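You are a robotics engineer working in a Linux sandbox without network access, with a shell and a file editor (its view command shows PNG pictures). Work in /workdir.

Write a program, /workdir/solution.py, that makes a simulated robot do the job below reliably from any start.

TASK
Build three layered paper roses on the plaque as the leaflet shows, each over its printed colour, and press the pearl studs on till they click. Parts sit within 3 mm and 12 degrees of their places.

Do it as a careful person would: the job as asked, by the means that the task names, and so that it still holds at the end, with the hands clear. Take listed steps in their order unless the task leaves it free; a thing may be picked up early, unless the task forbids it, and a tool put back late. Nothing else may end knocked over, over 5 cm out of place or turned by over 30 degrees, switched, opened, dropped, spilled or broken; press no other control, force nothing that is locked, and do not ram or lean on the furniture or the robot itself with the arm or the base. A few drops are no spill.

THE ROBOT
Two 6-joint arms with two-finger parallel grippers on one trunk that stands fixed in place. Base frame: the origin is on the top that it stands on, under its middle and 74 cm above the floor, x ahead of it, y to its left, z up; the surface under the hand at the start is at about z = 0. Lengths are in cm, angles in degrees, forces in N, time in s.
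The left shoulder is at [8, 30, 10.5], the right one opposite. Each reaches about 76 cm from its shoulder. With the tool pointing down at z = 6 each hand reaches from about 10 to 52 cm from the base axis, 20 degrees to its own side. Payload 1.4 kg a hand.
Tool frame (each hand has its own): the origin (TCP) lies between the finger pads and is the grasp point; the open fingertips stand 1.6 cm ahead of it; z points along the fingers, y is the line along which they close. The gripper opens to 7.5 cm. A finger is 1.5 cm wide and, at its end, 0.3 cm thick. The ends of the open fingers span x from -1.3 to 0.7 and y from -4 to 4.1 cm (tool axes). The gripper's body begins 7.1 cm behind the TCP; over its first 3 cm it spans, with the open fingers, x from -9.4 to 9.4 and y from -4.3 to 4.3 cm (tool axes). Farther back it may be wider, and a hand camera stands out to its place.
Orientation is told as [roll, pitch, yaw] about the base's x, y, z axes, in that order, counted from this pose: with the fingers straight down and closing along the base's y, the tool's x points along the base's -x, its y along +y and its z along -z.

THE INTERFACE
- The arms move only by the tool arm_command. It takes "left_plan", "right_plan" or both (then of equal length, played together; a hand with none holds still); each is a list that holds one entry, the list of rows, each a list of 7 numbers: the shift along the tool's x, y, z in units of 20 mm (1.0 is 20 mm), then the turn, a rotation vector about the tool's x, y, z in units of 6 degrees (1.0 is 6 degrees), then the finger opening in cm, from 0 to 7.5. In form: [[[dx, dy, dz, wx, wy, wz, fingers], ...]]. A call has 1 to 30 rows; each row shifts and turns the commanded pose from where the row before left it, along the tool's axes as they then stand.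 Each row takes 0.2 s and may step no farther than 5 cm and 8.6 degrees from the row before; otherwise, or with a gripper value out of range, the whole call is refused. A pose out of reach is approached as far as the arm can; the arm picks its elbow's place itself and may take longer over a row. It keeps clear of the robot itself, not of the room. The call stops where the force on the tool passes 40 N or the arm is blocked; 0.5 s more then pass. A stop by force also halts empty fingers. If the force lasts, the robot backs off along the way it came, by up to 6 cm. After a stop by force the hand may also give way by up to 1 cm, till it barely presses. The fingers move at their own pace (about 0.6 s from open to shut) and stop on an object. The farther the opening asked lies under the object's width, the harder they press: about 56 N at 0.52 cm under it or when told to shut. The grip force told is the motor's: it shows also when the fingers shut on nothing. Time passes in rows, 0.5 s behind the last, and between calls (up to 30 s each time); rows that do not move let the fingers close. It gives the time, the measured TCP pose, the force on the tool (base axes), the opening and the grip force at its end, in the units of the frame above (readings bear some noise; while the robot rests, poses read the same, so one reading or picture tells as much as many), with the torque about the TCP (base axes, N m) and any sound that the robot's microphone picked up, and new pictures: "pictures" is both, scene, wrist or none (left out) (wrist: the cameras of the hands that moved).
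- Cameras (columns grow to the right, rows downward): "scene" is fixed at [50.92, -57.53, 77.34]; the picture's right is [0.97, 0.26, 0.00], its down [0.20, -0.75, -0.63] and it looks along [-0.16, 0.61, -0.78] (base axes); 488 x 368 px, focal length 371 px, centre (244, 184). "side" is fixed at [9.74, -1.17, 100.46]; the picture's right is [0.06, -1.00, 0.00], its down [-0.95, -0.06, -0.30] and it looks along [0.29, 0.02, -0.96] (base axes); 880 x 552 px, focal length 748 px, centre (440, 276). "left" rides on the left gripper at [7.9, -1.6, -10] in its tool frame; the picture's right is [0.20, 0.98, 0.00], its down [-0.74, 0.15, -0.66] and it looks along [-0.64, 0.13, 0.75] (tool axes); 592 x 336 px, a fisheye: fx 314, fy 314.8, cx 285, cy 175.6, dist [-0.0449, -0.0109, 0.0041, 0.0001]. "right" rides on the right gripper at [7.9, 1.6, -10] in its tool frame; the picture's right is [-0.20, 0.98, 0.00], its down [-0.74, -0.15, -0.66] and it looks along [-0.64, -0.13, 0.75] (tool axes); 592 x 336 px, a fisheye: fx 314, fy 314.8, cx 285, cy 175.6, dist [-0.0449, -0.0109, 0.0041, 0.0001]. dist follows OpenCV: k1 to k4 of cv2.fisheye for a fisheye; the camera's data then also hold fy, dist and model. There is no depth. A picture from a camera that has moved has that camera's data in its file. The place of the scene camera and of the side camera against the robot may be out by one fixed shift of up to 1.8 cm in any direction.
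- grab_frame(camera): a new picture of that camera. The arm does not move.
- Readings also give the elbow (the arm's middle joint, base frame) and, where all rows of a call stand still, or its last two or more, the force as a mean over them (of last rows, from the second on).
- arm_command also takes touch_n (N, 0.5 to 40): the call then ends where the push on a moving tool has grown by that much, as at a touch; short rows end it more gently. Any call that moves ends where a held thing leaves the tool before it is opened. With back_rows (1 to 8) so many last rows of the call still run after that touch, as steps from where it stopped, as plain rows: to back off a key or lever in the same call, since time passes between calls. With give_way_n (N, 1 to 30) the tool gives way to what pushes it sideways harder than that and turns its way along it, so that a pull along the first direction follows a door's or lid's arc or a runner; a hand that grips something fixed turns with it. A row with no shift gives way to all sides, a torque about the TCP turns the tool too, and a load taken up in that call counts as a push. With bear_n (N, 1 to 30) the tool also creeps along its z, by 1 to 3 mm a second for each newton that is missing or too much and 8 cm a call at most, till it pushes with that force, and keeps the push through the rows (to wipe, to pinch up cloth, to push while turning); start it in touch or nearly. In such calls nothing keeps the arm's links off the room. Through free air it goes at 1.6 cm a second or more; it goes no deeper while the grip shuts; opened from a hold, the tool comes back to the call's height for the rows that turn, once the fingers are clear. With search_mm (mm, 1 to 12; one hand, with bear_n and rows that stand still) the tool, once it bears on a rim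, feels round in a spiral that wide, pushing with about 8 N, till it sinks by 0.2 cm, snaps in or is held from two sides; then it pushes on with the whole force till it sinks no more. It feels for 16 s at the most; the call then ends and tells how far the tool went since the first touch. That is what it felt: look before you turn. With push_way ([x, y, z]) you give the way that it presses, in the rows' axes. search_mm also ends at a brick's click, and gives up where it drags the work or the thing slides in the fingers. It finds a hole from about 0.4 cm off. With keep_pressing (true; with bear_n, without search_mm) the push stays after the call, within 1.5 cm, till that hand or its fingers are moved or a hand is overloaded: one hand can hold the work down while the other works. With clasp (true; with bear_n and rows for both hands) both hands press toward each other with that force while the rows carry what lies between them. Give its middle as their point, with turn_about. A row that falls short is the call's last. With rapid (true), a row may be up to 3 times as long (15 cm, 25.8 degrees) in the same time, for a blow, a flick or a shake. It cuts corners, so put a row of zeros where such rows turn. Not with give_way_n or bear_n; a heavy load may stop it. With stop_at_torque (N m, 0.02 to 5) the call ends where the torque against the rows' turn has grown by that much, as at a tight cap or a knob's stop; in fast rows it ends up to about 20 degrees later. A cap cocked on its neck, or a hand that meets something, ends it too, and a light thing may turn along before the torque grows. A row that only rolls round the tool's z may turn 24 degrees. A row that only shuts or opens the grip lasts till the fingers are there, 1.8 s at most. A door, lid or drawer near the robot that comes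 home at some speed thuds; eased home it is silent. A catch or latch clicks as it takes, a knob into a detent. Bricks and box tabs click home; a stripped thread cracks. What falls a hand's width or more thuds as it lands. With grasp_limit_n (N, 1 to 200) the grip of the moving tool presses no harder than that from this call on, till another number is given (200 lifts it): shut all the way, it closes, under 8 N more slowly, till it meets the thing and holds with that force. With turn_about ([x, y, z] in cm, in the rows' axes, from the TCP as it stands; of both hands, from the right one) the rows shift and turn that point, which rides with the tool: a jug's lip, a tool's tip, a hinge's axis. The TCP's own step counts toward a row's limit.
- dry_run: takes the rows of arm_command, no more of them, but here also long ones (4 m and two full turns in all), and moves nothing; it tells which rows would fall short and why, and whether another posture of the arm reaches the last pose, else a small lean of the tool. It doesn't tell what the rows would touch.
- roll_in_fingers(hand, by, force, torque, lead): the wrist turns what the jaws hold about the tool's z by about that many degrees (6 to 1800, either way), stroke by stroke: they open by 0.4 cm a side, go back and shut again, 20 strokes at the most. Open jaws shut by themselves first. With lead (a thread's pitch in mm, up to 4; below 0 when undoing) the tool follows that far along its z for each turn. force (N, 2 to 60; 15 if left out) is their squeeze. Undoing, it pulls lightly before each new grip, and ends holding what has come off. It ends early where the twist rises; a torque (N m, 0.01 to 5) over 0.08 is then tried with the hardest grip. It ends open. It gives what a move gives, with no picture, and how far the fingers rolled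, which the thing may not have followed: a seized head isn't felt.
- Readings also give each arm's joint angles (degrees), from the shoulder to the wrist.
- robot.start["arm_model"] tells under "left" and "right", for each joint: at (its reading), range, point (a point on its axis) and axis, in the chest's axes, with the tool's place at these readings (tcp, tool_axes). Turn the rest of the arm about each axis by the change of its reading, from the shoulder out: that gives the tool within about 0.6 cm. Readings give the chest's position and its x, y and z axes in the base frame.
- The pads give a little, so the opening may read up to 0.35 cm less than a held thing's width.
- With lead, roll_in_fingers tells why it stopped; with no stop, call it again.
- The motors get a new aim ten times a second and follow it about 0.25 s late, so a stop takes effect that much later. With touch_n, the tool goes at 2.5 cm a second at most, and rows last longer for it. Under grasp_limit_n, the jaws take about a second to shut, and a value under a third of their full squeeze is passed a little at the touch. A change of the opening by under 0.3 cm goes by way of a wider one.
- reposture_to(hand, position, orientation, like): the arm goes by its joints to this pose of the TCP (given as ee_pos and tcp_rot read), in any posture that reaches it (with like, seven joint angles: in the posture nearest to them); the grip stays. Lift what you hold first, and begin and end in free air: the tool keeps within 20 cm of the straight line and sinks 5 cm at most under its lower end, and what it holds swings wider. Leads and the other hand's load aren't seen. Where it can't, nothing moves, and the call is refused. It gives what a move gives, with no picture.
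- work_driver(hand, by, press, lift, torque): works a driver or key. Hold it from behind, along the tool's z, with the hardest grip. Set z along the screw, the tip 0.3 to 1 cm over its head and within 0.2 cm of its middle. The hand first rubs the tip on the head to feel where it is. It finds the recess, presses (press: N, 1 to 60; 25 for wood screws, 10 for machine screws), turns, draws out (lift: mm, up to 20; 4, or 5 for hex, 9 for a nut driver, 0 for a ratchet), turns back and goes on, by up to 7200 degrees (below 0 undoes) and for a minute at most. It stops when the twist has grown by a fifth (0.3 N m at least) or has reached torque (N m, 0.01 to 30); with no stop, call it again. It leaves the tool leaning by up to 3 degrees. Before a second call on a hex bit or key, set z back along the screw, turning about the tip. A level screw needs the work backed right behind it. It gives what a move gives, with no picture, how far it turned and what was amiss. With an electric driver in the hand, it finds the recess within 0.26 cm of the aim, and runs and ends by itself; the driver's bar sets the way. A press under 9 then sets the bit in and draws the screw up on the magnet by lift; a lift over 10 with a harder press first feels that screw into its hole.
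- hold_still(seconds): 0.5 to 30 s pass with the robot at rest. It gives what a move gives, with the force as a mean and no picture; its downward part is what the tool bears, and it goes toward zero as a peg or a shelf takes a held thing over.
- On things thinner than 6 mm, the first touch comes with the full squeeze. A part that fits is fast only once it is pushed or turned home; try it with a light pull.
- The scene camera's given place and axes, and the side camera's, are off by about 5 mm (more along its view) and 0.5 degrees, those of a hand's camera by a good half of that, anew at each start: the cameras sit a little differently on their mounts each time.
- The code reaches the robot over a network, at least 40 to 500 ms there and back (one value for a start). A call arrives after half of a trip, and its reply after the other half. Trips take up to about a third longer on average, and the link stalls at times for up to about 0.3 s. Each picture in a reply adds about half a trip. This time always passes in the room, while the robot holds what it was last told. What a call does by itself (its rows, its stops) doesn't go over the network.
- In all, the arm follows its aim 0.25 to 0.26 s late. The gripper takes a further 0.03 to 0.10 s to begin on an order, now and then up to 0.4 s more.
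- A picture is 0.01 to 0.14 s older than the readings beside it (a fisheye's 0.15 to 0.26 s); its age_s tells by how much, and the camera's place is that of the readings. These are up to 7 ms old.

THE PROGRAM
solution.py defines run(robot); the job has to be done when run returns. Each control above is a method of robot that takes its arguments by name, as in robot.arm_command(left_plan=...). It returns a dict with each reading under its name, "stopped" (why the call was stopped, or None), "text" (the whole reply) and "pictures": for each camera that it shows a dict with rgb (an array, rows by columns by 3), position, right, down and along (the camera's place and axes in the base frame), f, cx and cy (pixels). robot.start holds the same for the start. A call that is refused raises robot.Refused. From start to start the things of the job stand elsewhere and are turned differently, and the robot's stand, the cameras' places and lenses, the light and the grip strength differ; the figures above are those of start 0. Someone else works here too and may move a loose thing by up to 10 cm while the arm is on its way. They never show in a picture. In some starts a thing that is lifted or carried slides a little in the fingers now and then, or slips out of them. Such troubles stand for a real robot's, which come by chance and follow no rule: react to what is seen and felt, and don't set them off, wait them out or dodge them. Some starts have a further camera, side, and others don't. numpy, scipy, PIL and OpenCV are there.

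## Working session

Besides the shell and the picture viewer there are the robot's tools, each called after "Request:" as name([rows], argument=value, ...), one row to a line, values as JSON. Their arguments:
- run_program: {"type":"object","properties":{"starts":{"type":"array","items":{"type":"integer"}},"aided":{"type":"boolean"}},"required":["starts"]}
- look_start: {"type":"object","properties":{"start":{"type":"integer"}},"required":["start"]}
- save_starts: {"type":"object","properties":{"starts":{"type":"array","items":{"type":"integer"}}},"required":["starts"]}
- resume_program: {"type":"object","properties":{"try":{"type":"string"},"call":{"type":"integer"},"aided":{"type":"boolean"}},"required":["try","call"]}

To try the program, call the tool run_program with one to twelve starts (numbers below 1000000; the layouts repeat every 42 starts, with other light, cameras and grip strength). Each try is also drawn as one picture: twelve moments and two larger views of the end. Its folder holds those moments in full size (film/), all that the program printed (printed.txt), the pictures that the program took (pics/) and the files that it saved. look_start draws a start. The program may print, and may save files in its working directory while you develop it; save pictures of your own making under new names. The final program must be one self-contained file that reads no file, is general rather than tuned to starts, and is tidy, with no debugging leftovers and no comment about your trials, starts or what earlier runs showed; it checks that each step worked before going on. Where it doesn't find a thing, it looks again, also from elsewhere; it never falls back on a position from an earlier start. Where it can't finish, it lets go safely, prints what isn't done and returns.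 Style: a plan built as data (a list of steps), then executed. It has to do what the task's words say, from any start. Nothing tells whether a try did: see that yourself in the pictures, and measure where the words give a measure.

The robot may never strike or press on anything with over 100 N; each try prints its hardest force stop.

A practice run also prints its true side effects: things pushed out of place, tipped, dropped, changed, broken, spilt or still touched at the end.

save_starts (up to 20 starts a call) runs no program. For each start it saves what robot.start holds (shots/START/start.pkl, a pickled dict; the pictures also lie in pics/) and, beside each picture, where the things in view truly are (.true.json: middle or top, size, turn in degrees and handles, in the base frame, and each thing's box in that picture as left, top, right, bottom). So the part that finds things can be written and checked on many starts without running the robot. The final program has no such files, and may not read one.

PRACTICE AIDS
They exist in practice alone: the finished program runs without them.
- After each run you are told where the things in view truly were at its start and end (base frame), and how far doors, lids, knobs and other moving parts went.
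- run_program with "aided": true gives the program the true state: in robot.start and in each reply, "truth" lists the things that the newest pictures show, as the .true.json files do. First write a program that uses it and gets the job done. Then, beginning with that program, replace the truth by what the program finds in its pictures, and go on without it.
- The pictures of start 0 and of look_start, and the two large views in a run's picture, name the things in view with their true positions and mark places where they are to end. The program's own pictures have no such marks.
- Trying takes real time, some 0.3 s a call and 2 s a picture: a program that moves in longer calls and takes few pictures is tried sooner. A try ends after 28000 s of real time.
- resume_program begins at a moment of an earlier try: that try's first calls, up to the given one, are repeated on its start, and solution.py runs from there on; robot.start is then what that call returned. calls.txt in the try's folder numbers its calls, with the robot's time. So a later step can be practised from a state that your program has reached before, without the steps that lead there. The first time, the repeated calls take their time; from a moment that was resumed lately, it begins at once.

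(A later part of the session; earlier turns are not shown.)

```bash
cd /workdir && cat src/i_build.py; cat devlog.py
```

```text
# ---------------------------------------------------------------- keeping track of things

# From the leaflet: how each layer is turned on the plaque, in degrees.
LEAF_TURNS = {"pink": 55, "yellow": 10, "purple": -55}
PETAL_TURNS = {"large": 36, "medium": 0, "small": 36, "stud": 0}

ROUGH_PLAQUE = (scatter(2, 0.07, 0.1), (12, 8, 4, 2))
KNOWN_PLAQUE = (scatter([0.5, 0.5, 0.2], 0.006, 0.02), (16, 8, 4, 2))


def seat(kind, colour):
    """A part's final pose on the plaque."""
    degrees = LEAF_TURNS[colour] if kind == "leaf" else PETAL_TURNS[kind]
    return pose(turn(Z * degrees * DEG), [*PINS[colour], HUB_HEIGHT * list(SHAPES).index(kind)])


def on_tip(kind, colour):
    """That pose, lifted to the tip of the pin."""
    return pose(seat(kind, colour), [*PINS[colour], PIN_HEIGHT])


def tint_of(kind, colour):
    return {"leaf": "green", "stud": "pearl"}.get(kind, colour)


def overhead(tool):
    """The tool's pose straight above, at the height for travelling."""
    return raised(tool, max(2, TRAVEL_HEIGHT + 0.2 - carry(tool, Z * FINGERTIP)[2]))


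class Scout:
    """Moves the arms about and knows where the plaque and the loose parts are."""

    def __init__(self, robot):
        self.arms = left, right = Arm(robot, "left"), Arm(robot, "right")
        left.partner, right.partner = right, left
        self.room, self.parts = None, []
        self.built = {colour: [] for colour in PINS}

    def rest_pose(self, arm):
        return np.radians([65 * arm.linkage.side, 0, 80, 85, 0, 0])

    def park(self, arm):
        if abs(arm.joints - self.rest_pose(arm)).max() > 8 * DEG:
            self.travel(arm, self.rest_pose(arm))

    def travel(self, arm, joints, **options):
        route = None if joints is None else next(filter(arm.can_follow, self.room.routes(arm, joints)), None)
        if route is None:
            raise Trouble(f"the {arm.name} arm has no way there")
        arm.move(*route, **options)

    def go(self, arm, joints, **options):
        self.park(arm.partner)
        self.travel(arm, joints, **options)

    def see_plaque(self, view, guesses=()):
        """The plaque's pose in the camera frame and its spread, wherever it is in the view; or None."""
        heights = {colour: 0.6 * len(kinds) for colour, kinds in self.built.items()}
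        return find_plaque(view, [*guesses, *spot_plaque(view, heights)], self.bare(), *ROUGH_PLAQUE)

    def bare(self):
        return [colour for colour, kinds in self.built.items() if len(kinds) < 2]

    def sweep(self, arm, way):
        """Raw pictures all around an arm, with its fingers at several openings."""
        side, views = arm.linkage.side, []
        for swing, opening in zip(np.linspace(110, -68, 8), (7.5, 7.5, 5, 2.5, 0, 0, 0, 0)):
            arm.move(np.radians([swing * side, 5, 70, 85, -35 * side * way, 90 * side * way]), opening=opening)
            views.append(arm.snap())
        arm.move(self.rest_pose(arm))
        return views

    def survey(self):
        """Looks over the whole table, and calibrates both arms and their cameras on the plaque."""
        def sight(fresh, guesses=()):
            views.extend(fresh)
            fits = [(view, self.see_plaque(view, guesses)) for view in fresh]
            sightings.extend((view.arm, view.joints, *fit) for view, fit in fits if fit)

        def map_room():
            plaque = calibrate(self.arms, sightings)
            for view in views:
                view.frame = view.arm.tool_at(view.joints) @ view.arm.mount
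            self.room = Room(views, [arm.linkage.base for arm in self.arms], plaque)

        views, sightings = [], []
        for arm in self.arms:
            arm.move(np.radians([0, 5, 70, 85, 0, 0]), self.rest_pose(arm))
        for arm in self.arms:
            raw = self.sweep(arm, 1)
            arm.mount, arm.balance = find_mount(arm.mount, raw), white_balance(raw)
            sight([arm.develop(view) for view in raw])
        for arm in self.arms:
            if not sightings:
                sight([arm.develop(view) for view in self.sweep(arm, -1)])
        if not sightings:
            raise Trouble("the plaque isn't to be seen")
        map_room()
        for arm in self.arms:
            for joints in most_unlike(self.room.vantages(arm, self.room.plaque[:3, 3], (24, 32, 42))[:12], 3):
                self.go(arm, joints)
                sight([arm.look()], [self.room.plaque])
        map_room()
        for view in views:
            self.parts = merge(self.parts, spot_parts(view, self.room))

    def notice(self, view):
        """Brings the list of loose parts up to date with this view; gives the parts in it."""
        found = spot_parts(view, self.room)
        self.parts = merge([part for part in self.parts if not plainly_in(view, part)], found)
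        return found

    def look_at(self, place, arms, choice=0):
        """A view of this place from well above, by the nearest arm that can; or None."""
        for arm in sorted(arms, key=lambda arm: norm(place[:2] - arm.linkage.base)):
            vantages = most_unlike(self.room.vantages(arm, place, (32, 26, 42))[:12], choice + 1)
            if vantages:
                self.go(arm, vantages[-1], opening=0, **({} if arm.load else {"grasp_limit_n": 200}))
                return arm.look()
        return None

    def lying(self, kind, tint):
        return sorted((part for part in self.parts if (part.kind, part.tint) == (kind, tint)), key=lambda part: -part.worth)

    def search(self, kind, tint, near):
        """Looks for a part: at others of its tint that were poorly seen, then all over, from near outward."""
        doubtful = [part.place for part in self.parts if part.tint == tint and part.worth < 0.1]
        grid = [place for place in MAP[40::40, 20::40].reshape(-1, 3) if self.room.top[cells(place)]]
        stops = [(near, 0), (near, 1)] + [(place, 0) for place in doubtful]
        stops += [(place, choice) for choice in (0, 1) for place in sorted(grid, key=lambda place: norm(place - near))]
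        for place, choice in stops:
            view = self.look_at(place, self.arms, choice)
            if view and self.notice(view) and self.lying(kind, tint):
                return
        raise Hopeless("it isn't to be found")

    def refind_plaque(self, arm):
        for choice in range(3):
            view = self.look_at(self.room.plaque[:3, 3], [arm], choice)
            fit = view and self.see_plaque(view, [self.room.plaque])
            if fit:
                self.room.plaque = levelled(view.frame @ fit[0], PLAQUE_TOP)
                return
        raise Trouble("the plaque isn't to be seen")

    def track_plaque(self, view):
        """The plaque's pose as it is against the hand in this view."""
        fit = find_plaque(view, [self.room.plaque], self.bare(), *KNOWN_PLAQUE)
        if not fit or np.trace(fit[1][:2, :2]) > 0.15 ** 2:
            raise PlaqueMoved("the plaque isn't where it was")
        self.room.plaque = levelled(view.frame @ fit[0], PLAQUE_TOP)
        return view.frame @ fit[0]


# ---------------------------------------------------------------- building

class Builder(Scout):
    """Picks parts up and puts them on the pins."""

    def choose(self, kind, colour, habit):
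        """The best grasp of a part for this pin. habit favours grasps near the arm's present posture."""
        def ways(part, pin):
            return grasps(self.room, self.arms, part, [other for other in self.parts if other is not part], at_pins[pin])

        tint = tint_of(kind, colour)
        pins = [colour] + [pin for pin in PINS if pin != colour != tint and kind not in self.built[pin]]
        parts = self.lying(kind, tint)[:len(pins)]
        at_pins = {pin: {arm: stances(self.room, arm, kind, self.room.plaque @ on_tip(kind, pin)) for arm in self.arms}
                   for pin in pins}
        table = {(part, pin): ways(part, pin) for part in parts for pin in pins}
        table.update({(part, colour): [grasp._replace(cost=grasp.cost + habit * norm(grasp.joints - grasp.arm.joints))
                                       for grasp in table[part, colour]] for part in parts})
        least = {pair: min((grasp.cost for grasp in found), default=50) for pair, found in table.items()}
        part = min(itertools.permutations(parts), key=lambda order: sum(least[pair] for pair in zip(order, pins)))[0]
        for grasp in sorted(table[part, colour], key=lambda grasp: grasp.cost)[:25]:
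            above = grasp.arm.approach(overhead(part.frame @ grasp.hold))
            self.park(grasp.arm.partner)
            if above is not None and grasp.arm.can_follow([drawn_in(above, 1), above, grasp.joints]):
                return grasp
        raise Hopeless("no hand can take it")

    def fetch(self, kind, colour):
        """Goes to a part for this pin and takes it, wherever it lies by now; gives the grasp."""
        tint, in_view = tint_of(kind, colour), []
        for attempt in range(8):
            if not self.lying(kind, tint):
                self.search(kind, tint, self.last_seen)
            grasp = self.choose(kind, colour, 0.1 + attempt ** 2)
            arm, tool = grasp.arm, grasp.part.frame @ grasp.hold
            away = offset(arm.tool, overhead(tool))
            if grasp.part in in_view and norm(away[:3]) < 2.5 and norm(away[3:]) < 40 * DEG:
                self.pick_up(arm, grasp.part, grasp.hold)
                return grasp
            self.go(arm, arm.approach(overhead(tool)), opening=GRIPS[kind].opening, grasp_limit_n=200)
            self.parts.remove(grasp.part)
            self.last_seen, in_view = grasp.part.place, self.notice(arm.look())
        raise Trouble("it doesn't stay in sight")

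    def pick_up(self, arm, part, holding):
        grip, lying = GRIPS[part.kind], part
        for _ in range(3):
            arm.move(arm.approach(raised(part.frame @ holding, 1.4)), opening=grip.opening)
            part = part.refit(arm.look(), scatter([0.15, 0.15, 0.04], 0.01, 0.02))
            if part is None:
                raise Trouble("it isn't under the hand")
            if norm(offset(arm.tool, raised(part.frame @ holding, 1.4))[:2]) < 0.7:
                break
        arm.settle(raised(part.frame @ holding, 0.25), 0.25, 0.2, swing=False, tries=2)
        arm.settle(part.frame @ holding, 0.12, 0.08, swing=False, tries=5)
        held = inverse(arm.tool) @ part.frame
        held[1, 3] = 0
        for _ in range(3):
            arm.command([], opening=0, rest=8, grasp_limit_n=grip.force)
            if arm.width < grip.width + 0.15:
                break
        if abs(arm.width - grip.width) > 0.45:
            raise Trouble("the fingers missed it")
        self.parts.remove(lying)
        arm.load, arm.held = part, held
        self.watch_load(arm, [0.15, 0.06, 0.04], 3 * DEG, 0)
        arm.move(arm.approach(raised(arm.tool, 1.5)), arm.approach(overhead(arm.tool)))
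        self.watch_load(arm)

    def watch_load(self, arm, shift=(0.1, 0.04, 0.3), tilt=6 * DEG, least=0.8):
        """Looks how the part sits in the fingers; a change under least pixels is noise. Gives the view without it."""
        part = arm.load
        self.last_seen = (arm.tool @ arm.held)[:3, 3] * [1, 1, 0]
        if arm.width < 0.3:
            arm.load = None
            raise Trouble("it slipped out of the fingers")
        view = arm.look()
        part.frame = arm.tool @ arm.held
        tilt = tilt if part.shape.lobes else 0.005
        axes = block_diag(*[arm.held[:3, :3]] * 2)
        fitted = part.refit(view, axes.T @ scatter(shift, tilt, tilt) @ axes)
        if fitted:
            before, after = (view.pixels(carry(state.frame, part.shape.corners)) for state in (part, fitted))
            if norm(after - before, axis=1).mean() > least:
                arm.load, arm.held = fitted, inverse(arm.tool) @ fitted.frame
        view.free &= 1 - cv2.dilate(silhouette(view, part.shape, arm.load.frame), np.ones((9, 9)))
        return view

    def let_go(self, arm):
        arm.relax()
        opening = arm.width + 0.5
        for _ in range(3):
            arm.command([], opening=opening, rest=4)
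            if arm.width > opening - 0.15:
                break
        arm.load = None
        arm.creep(Z * FINGERTIP, carry(arm.tool, Z * FINGERTIP) + Z * 1.2, ANY_WAY, 0.5, 2)
        arm.move(arm.approach(raised(overhead(arm.tool), 0.5)))

    def set_down(self, arm, colour):
        """Lays the held part on free ground from where it can be taken to its pin."""
        part, pin = arm.load, carry(self.room.plaque, [*PINS[colour], 0])
        taker = min(self.arms, key=lambda other: abs(norm(pin[:2] - other.linkage.base) - 28))
        for spot in free_spots(self.room, self.parts, [arm, taker]):
            frames = [pose(turn(Z * angle * DEG), spot) for angle in range(0, 360, 15)]
            costs = [effort(self.room, arm, frame @ inverse(arm.held), arm.width) for frame in frames]
            if min(costs) < 3:
                break
        else:
            raise Trouble("there is no room to set it down")
        frame = frames[np.argmin(costs)]
        self.go(arm, arm.approach(overhead(frame @ inverse(arm.held))))
        self.watch_load(arm)
        arm.move(arm.approach(raised(frame, 0.8) @ inverse(arm.held)))
        arm.settle(raised(frame, 0.05) @ inverse(arm.held), 1, 0.1, arm.held[:3, 3], tries=4)
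        self.let_go(arm)
        self.parts.append(Part(part.kind, part.tint, frame, 0.15))

    def sight_pin(self, arm, colour):
        """Where the pin's tip is from the held part's hole."""
        plaque = self.track_plaque(self.watch_load(arm))
        return carry(plaque, [*PINS[colour], PIN_HEIGHT]) - (arm.tool @ arm.held)[:3, 3]

    def shift_load(self, arm, shift, means, within, tries=8):
        hole = arm.held[:3, 3]
        return arm.creep(hole, carry(arm.tool, hole) + shift, means, within, tries)

    def bring_over_pin(self, arm, colour):
        """Takes the held part, turned as the leaflet shows, to just over the tip of its pin."""
        def over(height):
            tip = self.room.plaque @ on_tip(arm.load.kind, colour)
            tools = [tip @ pose(turn(Z * angle)) @ inverse(arm.held) for angle in np.arange(0, 6.28, arm.load.shape.period)]
            costs = [effort(self.room, arm, tool, arm.width, 2 * DEG) + habit * norm(offset(arm.tool, tool)[3:]) for tool in tools]
            if min(costs) == np.inf:
                raise Trouble("the hand can't bring it to the pin as it holds it")
            return raised(tools[np.argmin(costs)], height)

        for attempt in range(3):
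            habit = 0
            aside = overhead(over(0) @ pose(at=-2.5 * X))
            self.go(arm, arm.approach(aside))
            try:
                self.sight_pin(arm, colour)
                break
            except PlaqueMoved:
                self.refind_plaque(arm)
        habit = 5
        arm.move(arm.approach(over(0.9)))
        arm.settle(over(0.5), 0.15, 0.12, arm.held[:3, 3], tries=4)
        arm.relax()

    def thread(self, arm, colour):
        """Slips the held part over the tip of its pin; gives how deep it is on."""
        for _ in range(3):
            for _ in range(6):
                tip, way = self.sight_pin(arm, colour), arm.jacobian(arm.held[:3, 3])[:3, 1]
                miss = tip - way * tip[2] / way[2]
                if tip[2] > -0.25 and norm(miss) > 0.15:
                    self.shift_load(arm, tip + Z * 0.5, UPRIGHT, 0.15, 3)
                    continue
                self.shift_load(arm, miss, SIDEWAYS, 0.035)
                if norm(miss) < 0.1:
                    break
            self.shift_load(arm, tip - Z * 0.2, UPRIGHT, 0.15, 2)
            self.shift_load(arm, self.sight_pin(arm, colour) - Z * 0.62, ANY_WAY, 0.1, 3)
            tip = self.sight_pin(arm, colour)
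            if "snap" in arm.sounds or (tip[2] > 0.4 and norm(tip[:2]) < 0.25 and lean(arm.tool @ arm.held) < 12 * DEG):
                return tip[2]
            self.shift_load(arm, Z * 1.0, UPRIGHT, 0.3, 3)
            self.bring_over_pin(arm, colour)
        raise Trouble("it doesn't go over the pin")

    def press(self, arm):
        """Leans on the held stud, a little harder each time, till it clicks."""
        for _ in range(12):
            if "snap" in arm.sounds:
                return
            arm.command([arm.aim + np.radians([0, 0.4, 0, 0, 0, 0])])
        raise Trouble("the stud didn't click")

    def back_off(self, colour):
        """After a mishap: lifts both hands clear and lays down what they hold."""
        for arm in self.arms:
            if carry(arm.tool, Z * FINGERTIP)[2] < TRAVEL_HEIGHT - 0.5:
                if not arm.load:
                    arm.command([], opening=arm.width + 1, rest=4)
                arm.move(arm.approach(raised(arm.tool, 1.5), 45 * DEG), arm.approach(overhead(arm.tool), 45 * DEG))
            if arm.load:
                self.set_down(arm, colour)

    def mount(self, kind, colour):
        """Puts one part on its pin."""
        if len(self.built[colour]) != list(SHAPES).index(kind):
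            raise Hopeless("the part below it is missing")
        self.last_seen = self.room.plaque[:3, 3]
        for _ in range(7):
            try:
                self.back_off(colour)
                grasp = self.fetch(kind, colour)
                if not grasp.direct:
                    continue
                arm = grasp.arm
                arm.sounds = ""
                self.bring_over_pin(arm, colour)
                self.thread(arm, colour)
                if kind == "stud":
                    self.press(arm)
                self.let_go(arm)
                self.confirm(arm, kind, colour)
                self.built[colour].append(kind)
                return
            except Trouble as trouble:
                print(f"{colour} {kind}: {trouble}; trying again")
        self.back_off(colour)
        raise Hopeless("it didn't get on its pin")

    def confirm(self, arm, kind, colour):
        self.track_plaque(arm.look())

    def finish(self):
        for arm in self.arms:
            self.park(arm)


PLAN = [(Builder.survey, ()),
        *[(Builder.mount, (kind, colour)) for kind in ("leaf", "large", "medium", "small", "stud") for colour in PINS],
        (Builder.finish, ())]


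def run(robot):
    builder = Builder(robot)
    for action, details in PLAN:
        try:
            action(builder, *details)
        except (Trouble, Hopeless, robot.Refused) as reason:
            print(f"Not done: {action.__name__} {' '.join(details)}: {reason}")
            if builder.room is None:
                return


import pickle as _pk, time as _tm, traceback as _tb
np.set_printoptions(precision=2,suppress=True,linewidth=200,floatmode='fixed',sign=' ')
LOG=[];_F=open('trace.txt','w');_S=[]
def tr(*a): print('#%d'%len(LOG),*a,file=_F,flush=True)
def six(F): return np.r_[F[:3,3],turn_vector(F)/DEG]
class Tap:
    def __init__(s,robot):
        s._r=robot;s.start=robot.start;s.Refused=robot.Refused
    def __getattr__(s,n):
        f=getattr(s._r,n)
        def g(**k):
            r=f(**k);LOG.append(dict(call=n,kw=k,r=r))
            if n!='grab_frame':
                ex=[l[:200] for l in r['text'].split('\n') if not l.startswith(('left_','right_','chest','clock','pictures','every row')) and 'joints allow' not in l and l.strip()]
                if ex: tr('     ',n,ex)
            return r
        return g
def wrapm(C,name,after=None,before=None):
    f=getattr(C,name)
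    def g(s,*a,**k):
        if before: before(s,*a)
        try: r=f(s,*a,**k)
        except (Trouble,Hopeless) as e:
            if not hasattr(e,'seen'): e.seen=1;tr('  !!',name,e)
            raise
        if after: after(s,r,*a)
        return r
    g.__name__=name;setattr(C,name,g)
def _snap(s,v): v.log=LOG[-1];v.n=len(LOG);v.log.update(arm=s.name,joints=s.joints,width=s.width)
wrapm(Arm,'snap',_snap)
wrapm(Arm,'develop',lambda s,v,_:v.log.update(frame=v.frame,mount=s.mount,balance=s.balance,error=s.error.copy()))
_fp=fit_part;_Q=[0]
def fit_part(v,k,t,e,sp,re):
    r=_fp(v,k,t,e,sp,re);v.log.setdefault('fits',[]).append((k,t,r[0]));v.log.setdefault('fitargs',[]).append((k,t,e,sp,re,r[2]));_Q[0]=round(r[2],2);return r
_fq=find_plaque
def find_plaque(v,*a):
    r=_fq(v,*a);v.log['plaqueargs']=a
    if r: v.log['plaque']=r[0];v.log['psd']=np.sqrt(np.diag(r[1])[:3])
    return r
def _tl(): return [l for l in LOG if l['call']=='grab_frame'][-1]
def _true(kind,colour):
    T=_tl()['r'].get('truth',[]);P=[pose(turn(Z*x['yaw']*DEG),[*x['centre'][:2],PLAQUE_TOP]) for x in T if 'plaque' in x['name']]
    if not P: return None
    S=P[0]@seat(kind,colour);C=[(carry(inverse(S),x['centre'])-Z*x['size'][2]/2,x['tilt'],round(wrap(x['yaw']*DEG-heading(S),SHAPES[kind].period)/DEG)) for x in T if kind in x['name'] and (kind in('leaf','stud') or colour in x['name'])]
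    return min(C,key=lambda c:norm(c[0]),default=None)
def _conf(s,r,arm,kind,colour):
    t=_true(kind,colour);tr('  => ',r,t);_tl()['confirm']=(kind,colour,t)
    _S.append('%s%s%s'%(kind[:2],colour[:2],'' if t is None else '%+d'%t[2]+('' if norm(t[0])<.3 and t[1]<8 else '(BAD)')))
if 'Builder' in globals():
    wrapm(Scout,'survey',lambda s,r:(tr('plaque',s.room.plaque[:2,3],round(heading(s.room.plaque)/DEG),'foot',s.room.foot,'trays',len(s.room.trays),' '.join('%s-%s(%.0f,%.0f)%.2f'%(p.kind[:2],p.tint[:2],*p.place[:2],p.worth) for p in s.parts)),LOG[-1].update(room=dict(s.room.__dict__))))
    wrapm(Scout,'search',before=lambda s,*a:tr('  search',*a))
    wrapm(Scout,'refind_plaque',lambda s,r,a:tr('  refound',s.room.plaque[:2,3],round(heading(s.room.plaque)/DEG)))
    wrapm(Scout,'track_plaque');wrapm(Scout,'travel');wrapm(Arm,'move')
    wrapm(Builder,'mount',before=lambda s,*a:tr('MOUNT',*a))
    wrapm(Builder,'choose',lambda s,g,*a:g and tr('  choose %s cost %.1f tilt %.0f spin %.0f direct %d'%(g.arm.name,g.cost,np.arcsin(g.hold[2,0])/DEG,g.joints[5]/DEG,g.direct),g.part.place,'lean %.0f'%(lean(g.part.frame)/DEG)))
    wrapm(Builder,'pick_up')
    wrapm(Builder,'watch_load',lambda s,v,arm,*a:(v.log.update(held=(arm.load.kind,arm.load.tint,arm.held)),tr('    held',arm.held[:3,3],'lean %.0f'%(lean(arm.tool@arm.held)/DEG),'z %.2f'%(arm.tool@arm.held)[2,3],_Q[0],arm.width)))
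    wrapm(Builder,'sight_pin',lambda s,r,arm,c:tr('      tip',r,'sd',_tl()['psd'],'true',(_true(arm.load.kind,c) or [0])[0]-Z*(PIN_HEIGHT-seat(arm.load.kind,c)[2,3]),arm.reply[arm.name+'_force']))
    wrapm(Builder,'set_down',lambda s,r,*a:tr('  set down',s.parts[-1].place))
    wrapm(Builder,'bring_over_pin',lambda s,r,arm,c:tr('  over',np.round(arm.joints/DEG).astype(int)))
    wrapm(Builder,'thread');wrapm(Builder,'press',lambda s,r,arm,*a:tr('  pressed',arm.reply[arm.name+'_force']));wrapm(Builder,'confirm',_conf)
    PLAN=[(getattr(Builder,f.__name__),d) for f,d in PLAN]
_run=run
def run(robot):
    t=_tm.process_time()
    try: _run(Tap(robot))
    finally: _pk.dump((LOG,robot.start),open('log.pkl','wb'));print(' '.join(_S),'cpu %.0f pics %d'%(_tm.process_time()-t,sum('frame' in l for l in LOG)))
```

```bash
cd /workdir && cat dev.py show.py sub.py truth.py t11.py; ls runs | tail -20; ls runs/020_start6; cat runs/020_start6/printed.txt | tail -40
```

```text
import glob,pickle,json,sys,os,time
for f in sorted(glob.glob('src/*.py')): exec(compile(open(f).read(),f,'exec'))
from mont import mont
np.set_printoptions(precision=3,suppress=True,linewidth=200)
def looks(d):
    LOG,s=pickle.load(open(d+'/log.pkl','rb'))
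    L=[l for l in LOG if 'look' in l]
    for l in L: l['pic']=l['look']['pictures'][l['arm']]
    return L,s
def readpose(r,n): return pose(Rotation.from_euler('xyz',r[n+'_tcp_rot'],degrees=True).as_matrix()@TOOL_DOWN,r[n+'_ee_pos'])
def crop(rgb,x0,y0,x1,y1,s,gamma=1,grid=0,pts=()):
    im=(255*(rgb[y0:y1,x0:x1,::-1]/255.)**gamma).astype(np.uint8)
    im=cv2.resize(im,None,fx=s,fy=s,interpolation=cv2.INTER_CUBIC)
    if grid:
        for x in range(-(-x0//grid)*grid,x1,grid):
            for y in range(-(-y0//grid)*grid,y1,grid):
                cv2.drawMarker(im,(int((x-x0+.5)*s),int((y-y0+.5)*s)),(0,0,255),0,5)
                cv2.putText(im,str(y),(0,int((y-y0+.5)*s)),0,.35,(255,0,0))
            cv2.putText(im,str(x),(int((x-x0+.5)*s)-10,10),0,.35,(255,0,0))
    for P,col in pts:
        for p in np.reshape(P,(-1,2)):
            if np.isfinite(p).all() and abs(p).max()<3000: cv2.circle(im,(int(((p[0]-x0+.5)*s-.5)*16),int(((p[1]-y0+.5)*s-.5)*16)),16 if s>1.5 else 8,col,-1,cv2.LINE_AA,4)
    return im
class Rb: pass
def replay(d,want=None):
    """views of a run, with the final mount, balance and calibration"""
    LOG,s=pickle.load(open(d+'/log.pkl','rb'));rb=Rb();rb.start=s;A={n:Arm(rb,n) for n in ('left','right')};V=[]
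    A['left'].partner,A['right'].partner=A['right'],A['left']
    for l in LOG:
        if 'frame' in l: a=A[l['arm']];a.mount,a.balance,a.error=l['mount'],l['balance'],l['error'] if len(l['error'])>20 else np.r_[l['error'][6:9],np.zeros(9),l['error'][:6],np.zeros(5)]
    for i,l in enumerate(LOG):
        if 'left_ee_pos' in l['r']: last=l['r']
        if 'joints' in l and (want is None or want(i+1)):
            a=A[l['arm']];a.partner.note(last);v=View(l['r']['pictures'][a.name]);v.joints,v.width,v.partner_joints=l['joints'],l['width'],a.partner.joints;a.develop(v);v.log=l;v.arm=a;v.n=i+1;v.truth=l['r'].get('truth',[]);V.append(v)
    return A,V,LOG
def plaque_of(V):
    for v in V[12:]+V:
        f=find_plaque(v,spot_plaque(v,dict.fromkeys(PINS,0)),PINS,scatter(2,.07,.1),(12,8,4,2))
        if f: P=v.frame@f[0];return pose(turn(Z*heading(P)),[*P[:2,3],PLAQUE_TOP])
def kt(name):
    k=[k for k in SHAPES if k in name]
    if not k or 'block' in name: return None,None
    k=k[0];return k,{'leaf':'green','stud':'pearl'}.get(k) or name.split()[1]
def tile(v,k,t,F,size=220,zoom=.6):
    px=v.lens.pixels(carry(F,SHAPES[k].corners));c=(px.min(0)+px.max(0))/2;s=int(np.ptp(px,axis=0).max()*zoom)+4;c=np.round(c)
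    im=cv2.resize(cv2.getRectSubPix(np.clip(255*(v.rgb/255)**.7,0,255).astype(np.uint8)[...,::-1].copy(),(2*s+1,2*s+1),tuple(c)),(size,size),interpolation=cv2.INTER_CUBIC)
    w,n=SHAPES[k].outline(px);_,e,_,_=match_outline(v,SHAPES[k],t,F,2)
    h=find_hole(v,F) if k!='stud' else None
    for P,col in ((w@px,(255,0,0)),(e,(0,0,255)),(v.lens.pixels(carry(F,[Z*HUB_HEIGHT])),(255,255,0)),([] if h is None else [h],(0,0,255))):
        for p in P: cv2.circle(im,tuple(int(x) for x in ((p-c+s+.5)*size/(2*s+1)-.5)*16),10,col,-1,cv2.LINE_AA,4)
    return im
from dev import *
d=glob.glob('runs/'+sys.argv[1]+'*')[0];A,V,LOG=replay(d);mode=sys.argv[2];T=[]
want=lambda n:any((int(a.split('-')[0])<=n<=int(a.split('-')[-1])) for a in sys.argv[3:])
for v in V:
    if not want(v.n): continue
    pts=[]
    for k,t,G in v.log.get('fits',[]):
        px=v.lens.pixels(carry(G,SHAPES[k].corners));pts.append(((SHAPES[k].outline(px)[0]@px)[::2],(255,0,0)))
    if 'plaque' in v.log:
        pts.append((v.lens.pixels(carry(v.log['plaque'],np.r_[border_points()[0][::2],[[*p,PIN_HEIGHT] for p in PINS.values()]])),(0,0,255)))
    x,y=np.round(v.lens.pixels(carry(inverse(v.arm.mount),Z*1.8))).astype(int);rgb=v.rgb.clip(0,255)
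    im=crop(rgb,0,0,592,336,1,.8,0,pts) if mode=='f' else crop(rgb,x-49,y-49,x+49,y+49,3,.7,0,pts) if mode=='z' else crop(rgb,x-98,max(0,y-98),x+98,y+98,1.5,.7,0,pts)
    cv2.putText(im,str(v.n),(3,14),0,.5,(0,0,255));T.append(im)
mont(T,3 if mode=='f' else 6,'tmp/m.png')
def sub(f,*pairs):
    s=open(f).read()
    for a,b in zip(pairs[::2],pairs[1::2]):
        assert a in s,a
        s=s.replace(a,b)
    open(f,'w').write(s)
def between(f,a,b,new):
    s=open(f).read();i=s.index(a);j=s.index(b,i) if b else len(s)
    open(f,'w').write(s[:i]+new+s[j:])
import json,glob
def things(i):
    T={}
    for f in glob.glob(f'shots/{i}/pics/*.true.json'):
        for t in json.load(open(f))['things']:
            T[(t['name'],tuple(t.get('centre',t.get('top',[]))))]=t
    return list(T.values())
from dev import *
from truth import things
np.set_printoptions(precision=1)
A,V,LOG=replay('runs/013_start21',lambda n:0);A=list(A.values())
for a in A: a.error=USUAL_ERROR
room=Room.__new__(Room);room.foot=55;room.wall=74;room.beside_stand=np.full(len(MAP_Y),30.);room.bases=[a.linkage.base for a in A];room.trays=[];room.cluttered=np.zeros(MAP.shape[:2],bool)
n=0;rel=0;t0=time.time()
for i in range(int(sys.argv[1]),40,2):
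    TH=things(i);pl=[t for t in TH if 'plaque' in t['name']][0];P=room.plaque=pose(turn(Z*pl['yaw']*DEG),[*pl['centre'][:2],PLAQUE_TOP]);out=[]
    cols=itertools.cycle(PINS)
    for t in sorted(TH,key=lambda t:t['name']):
        k,c=kt(t['name'])
        if not k: continue
        col=c if c in PINS else next(cols);part=Part(k,c,pose(turn(Z*t['yaw']*DEG),[*t['centre'][:2],0]),1)
        seat=P@pose(turn(Z*DEG*{'pink':55,'yellow':10,'purple':-55}[col]),[*PINS[col],PIN_HEIGHT]);G=grasps(room,A,part,[],{a:stances(room,a,k,seat) for a in A});n+=1
        if not G: out.append('NONE %s %s %s'%(k,t['centre'],t['yaw']));continue
        g=min(G,key=lambda g:g.cost);rel+=not g.direct
        if g.cost>6.5: out.append('%s%s t%d c%.0f'%(k[:2],'' if g.direct else '*',g.tilt,g.cost))
    if out: print(i,[int(min(norm(carry(P,[*p,0])[:2]-a.linkage.base) for a in A)) for p in PINS.values()],', '.join(out))
print(n,rel,time.time()-t0)
013_start21
013_start30
013_start32
013_start4
014_start21
015_start21
016_start21
017_start21
018_start36
019_start0
019_start21
019_start4
020_start1
020_start15
020_start20
020_start3
020_start33
020_start36
020_start6
020_start9
calls.txt
film
film.png
log.pkl
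pics
printed.txt
solution.py
trace.txt
yellow small: the left arm stopped: out of reach; trying again
yellow small: the right arm stopped: out of reach; trying again
purple stud: it doesn't go over the pin; trying again
lepi+1 leye+0 lepu+0 lapi+0 laye+1 lapu+1 mepi+0 meye+1 mepu+0 smpi-4 smye+1 smpu+2 stpi+1 stye+1 stpu+3 cpu 70 pics 218
```

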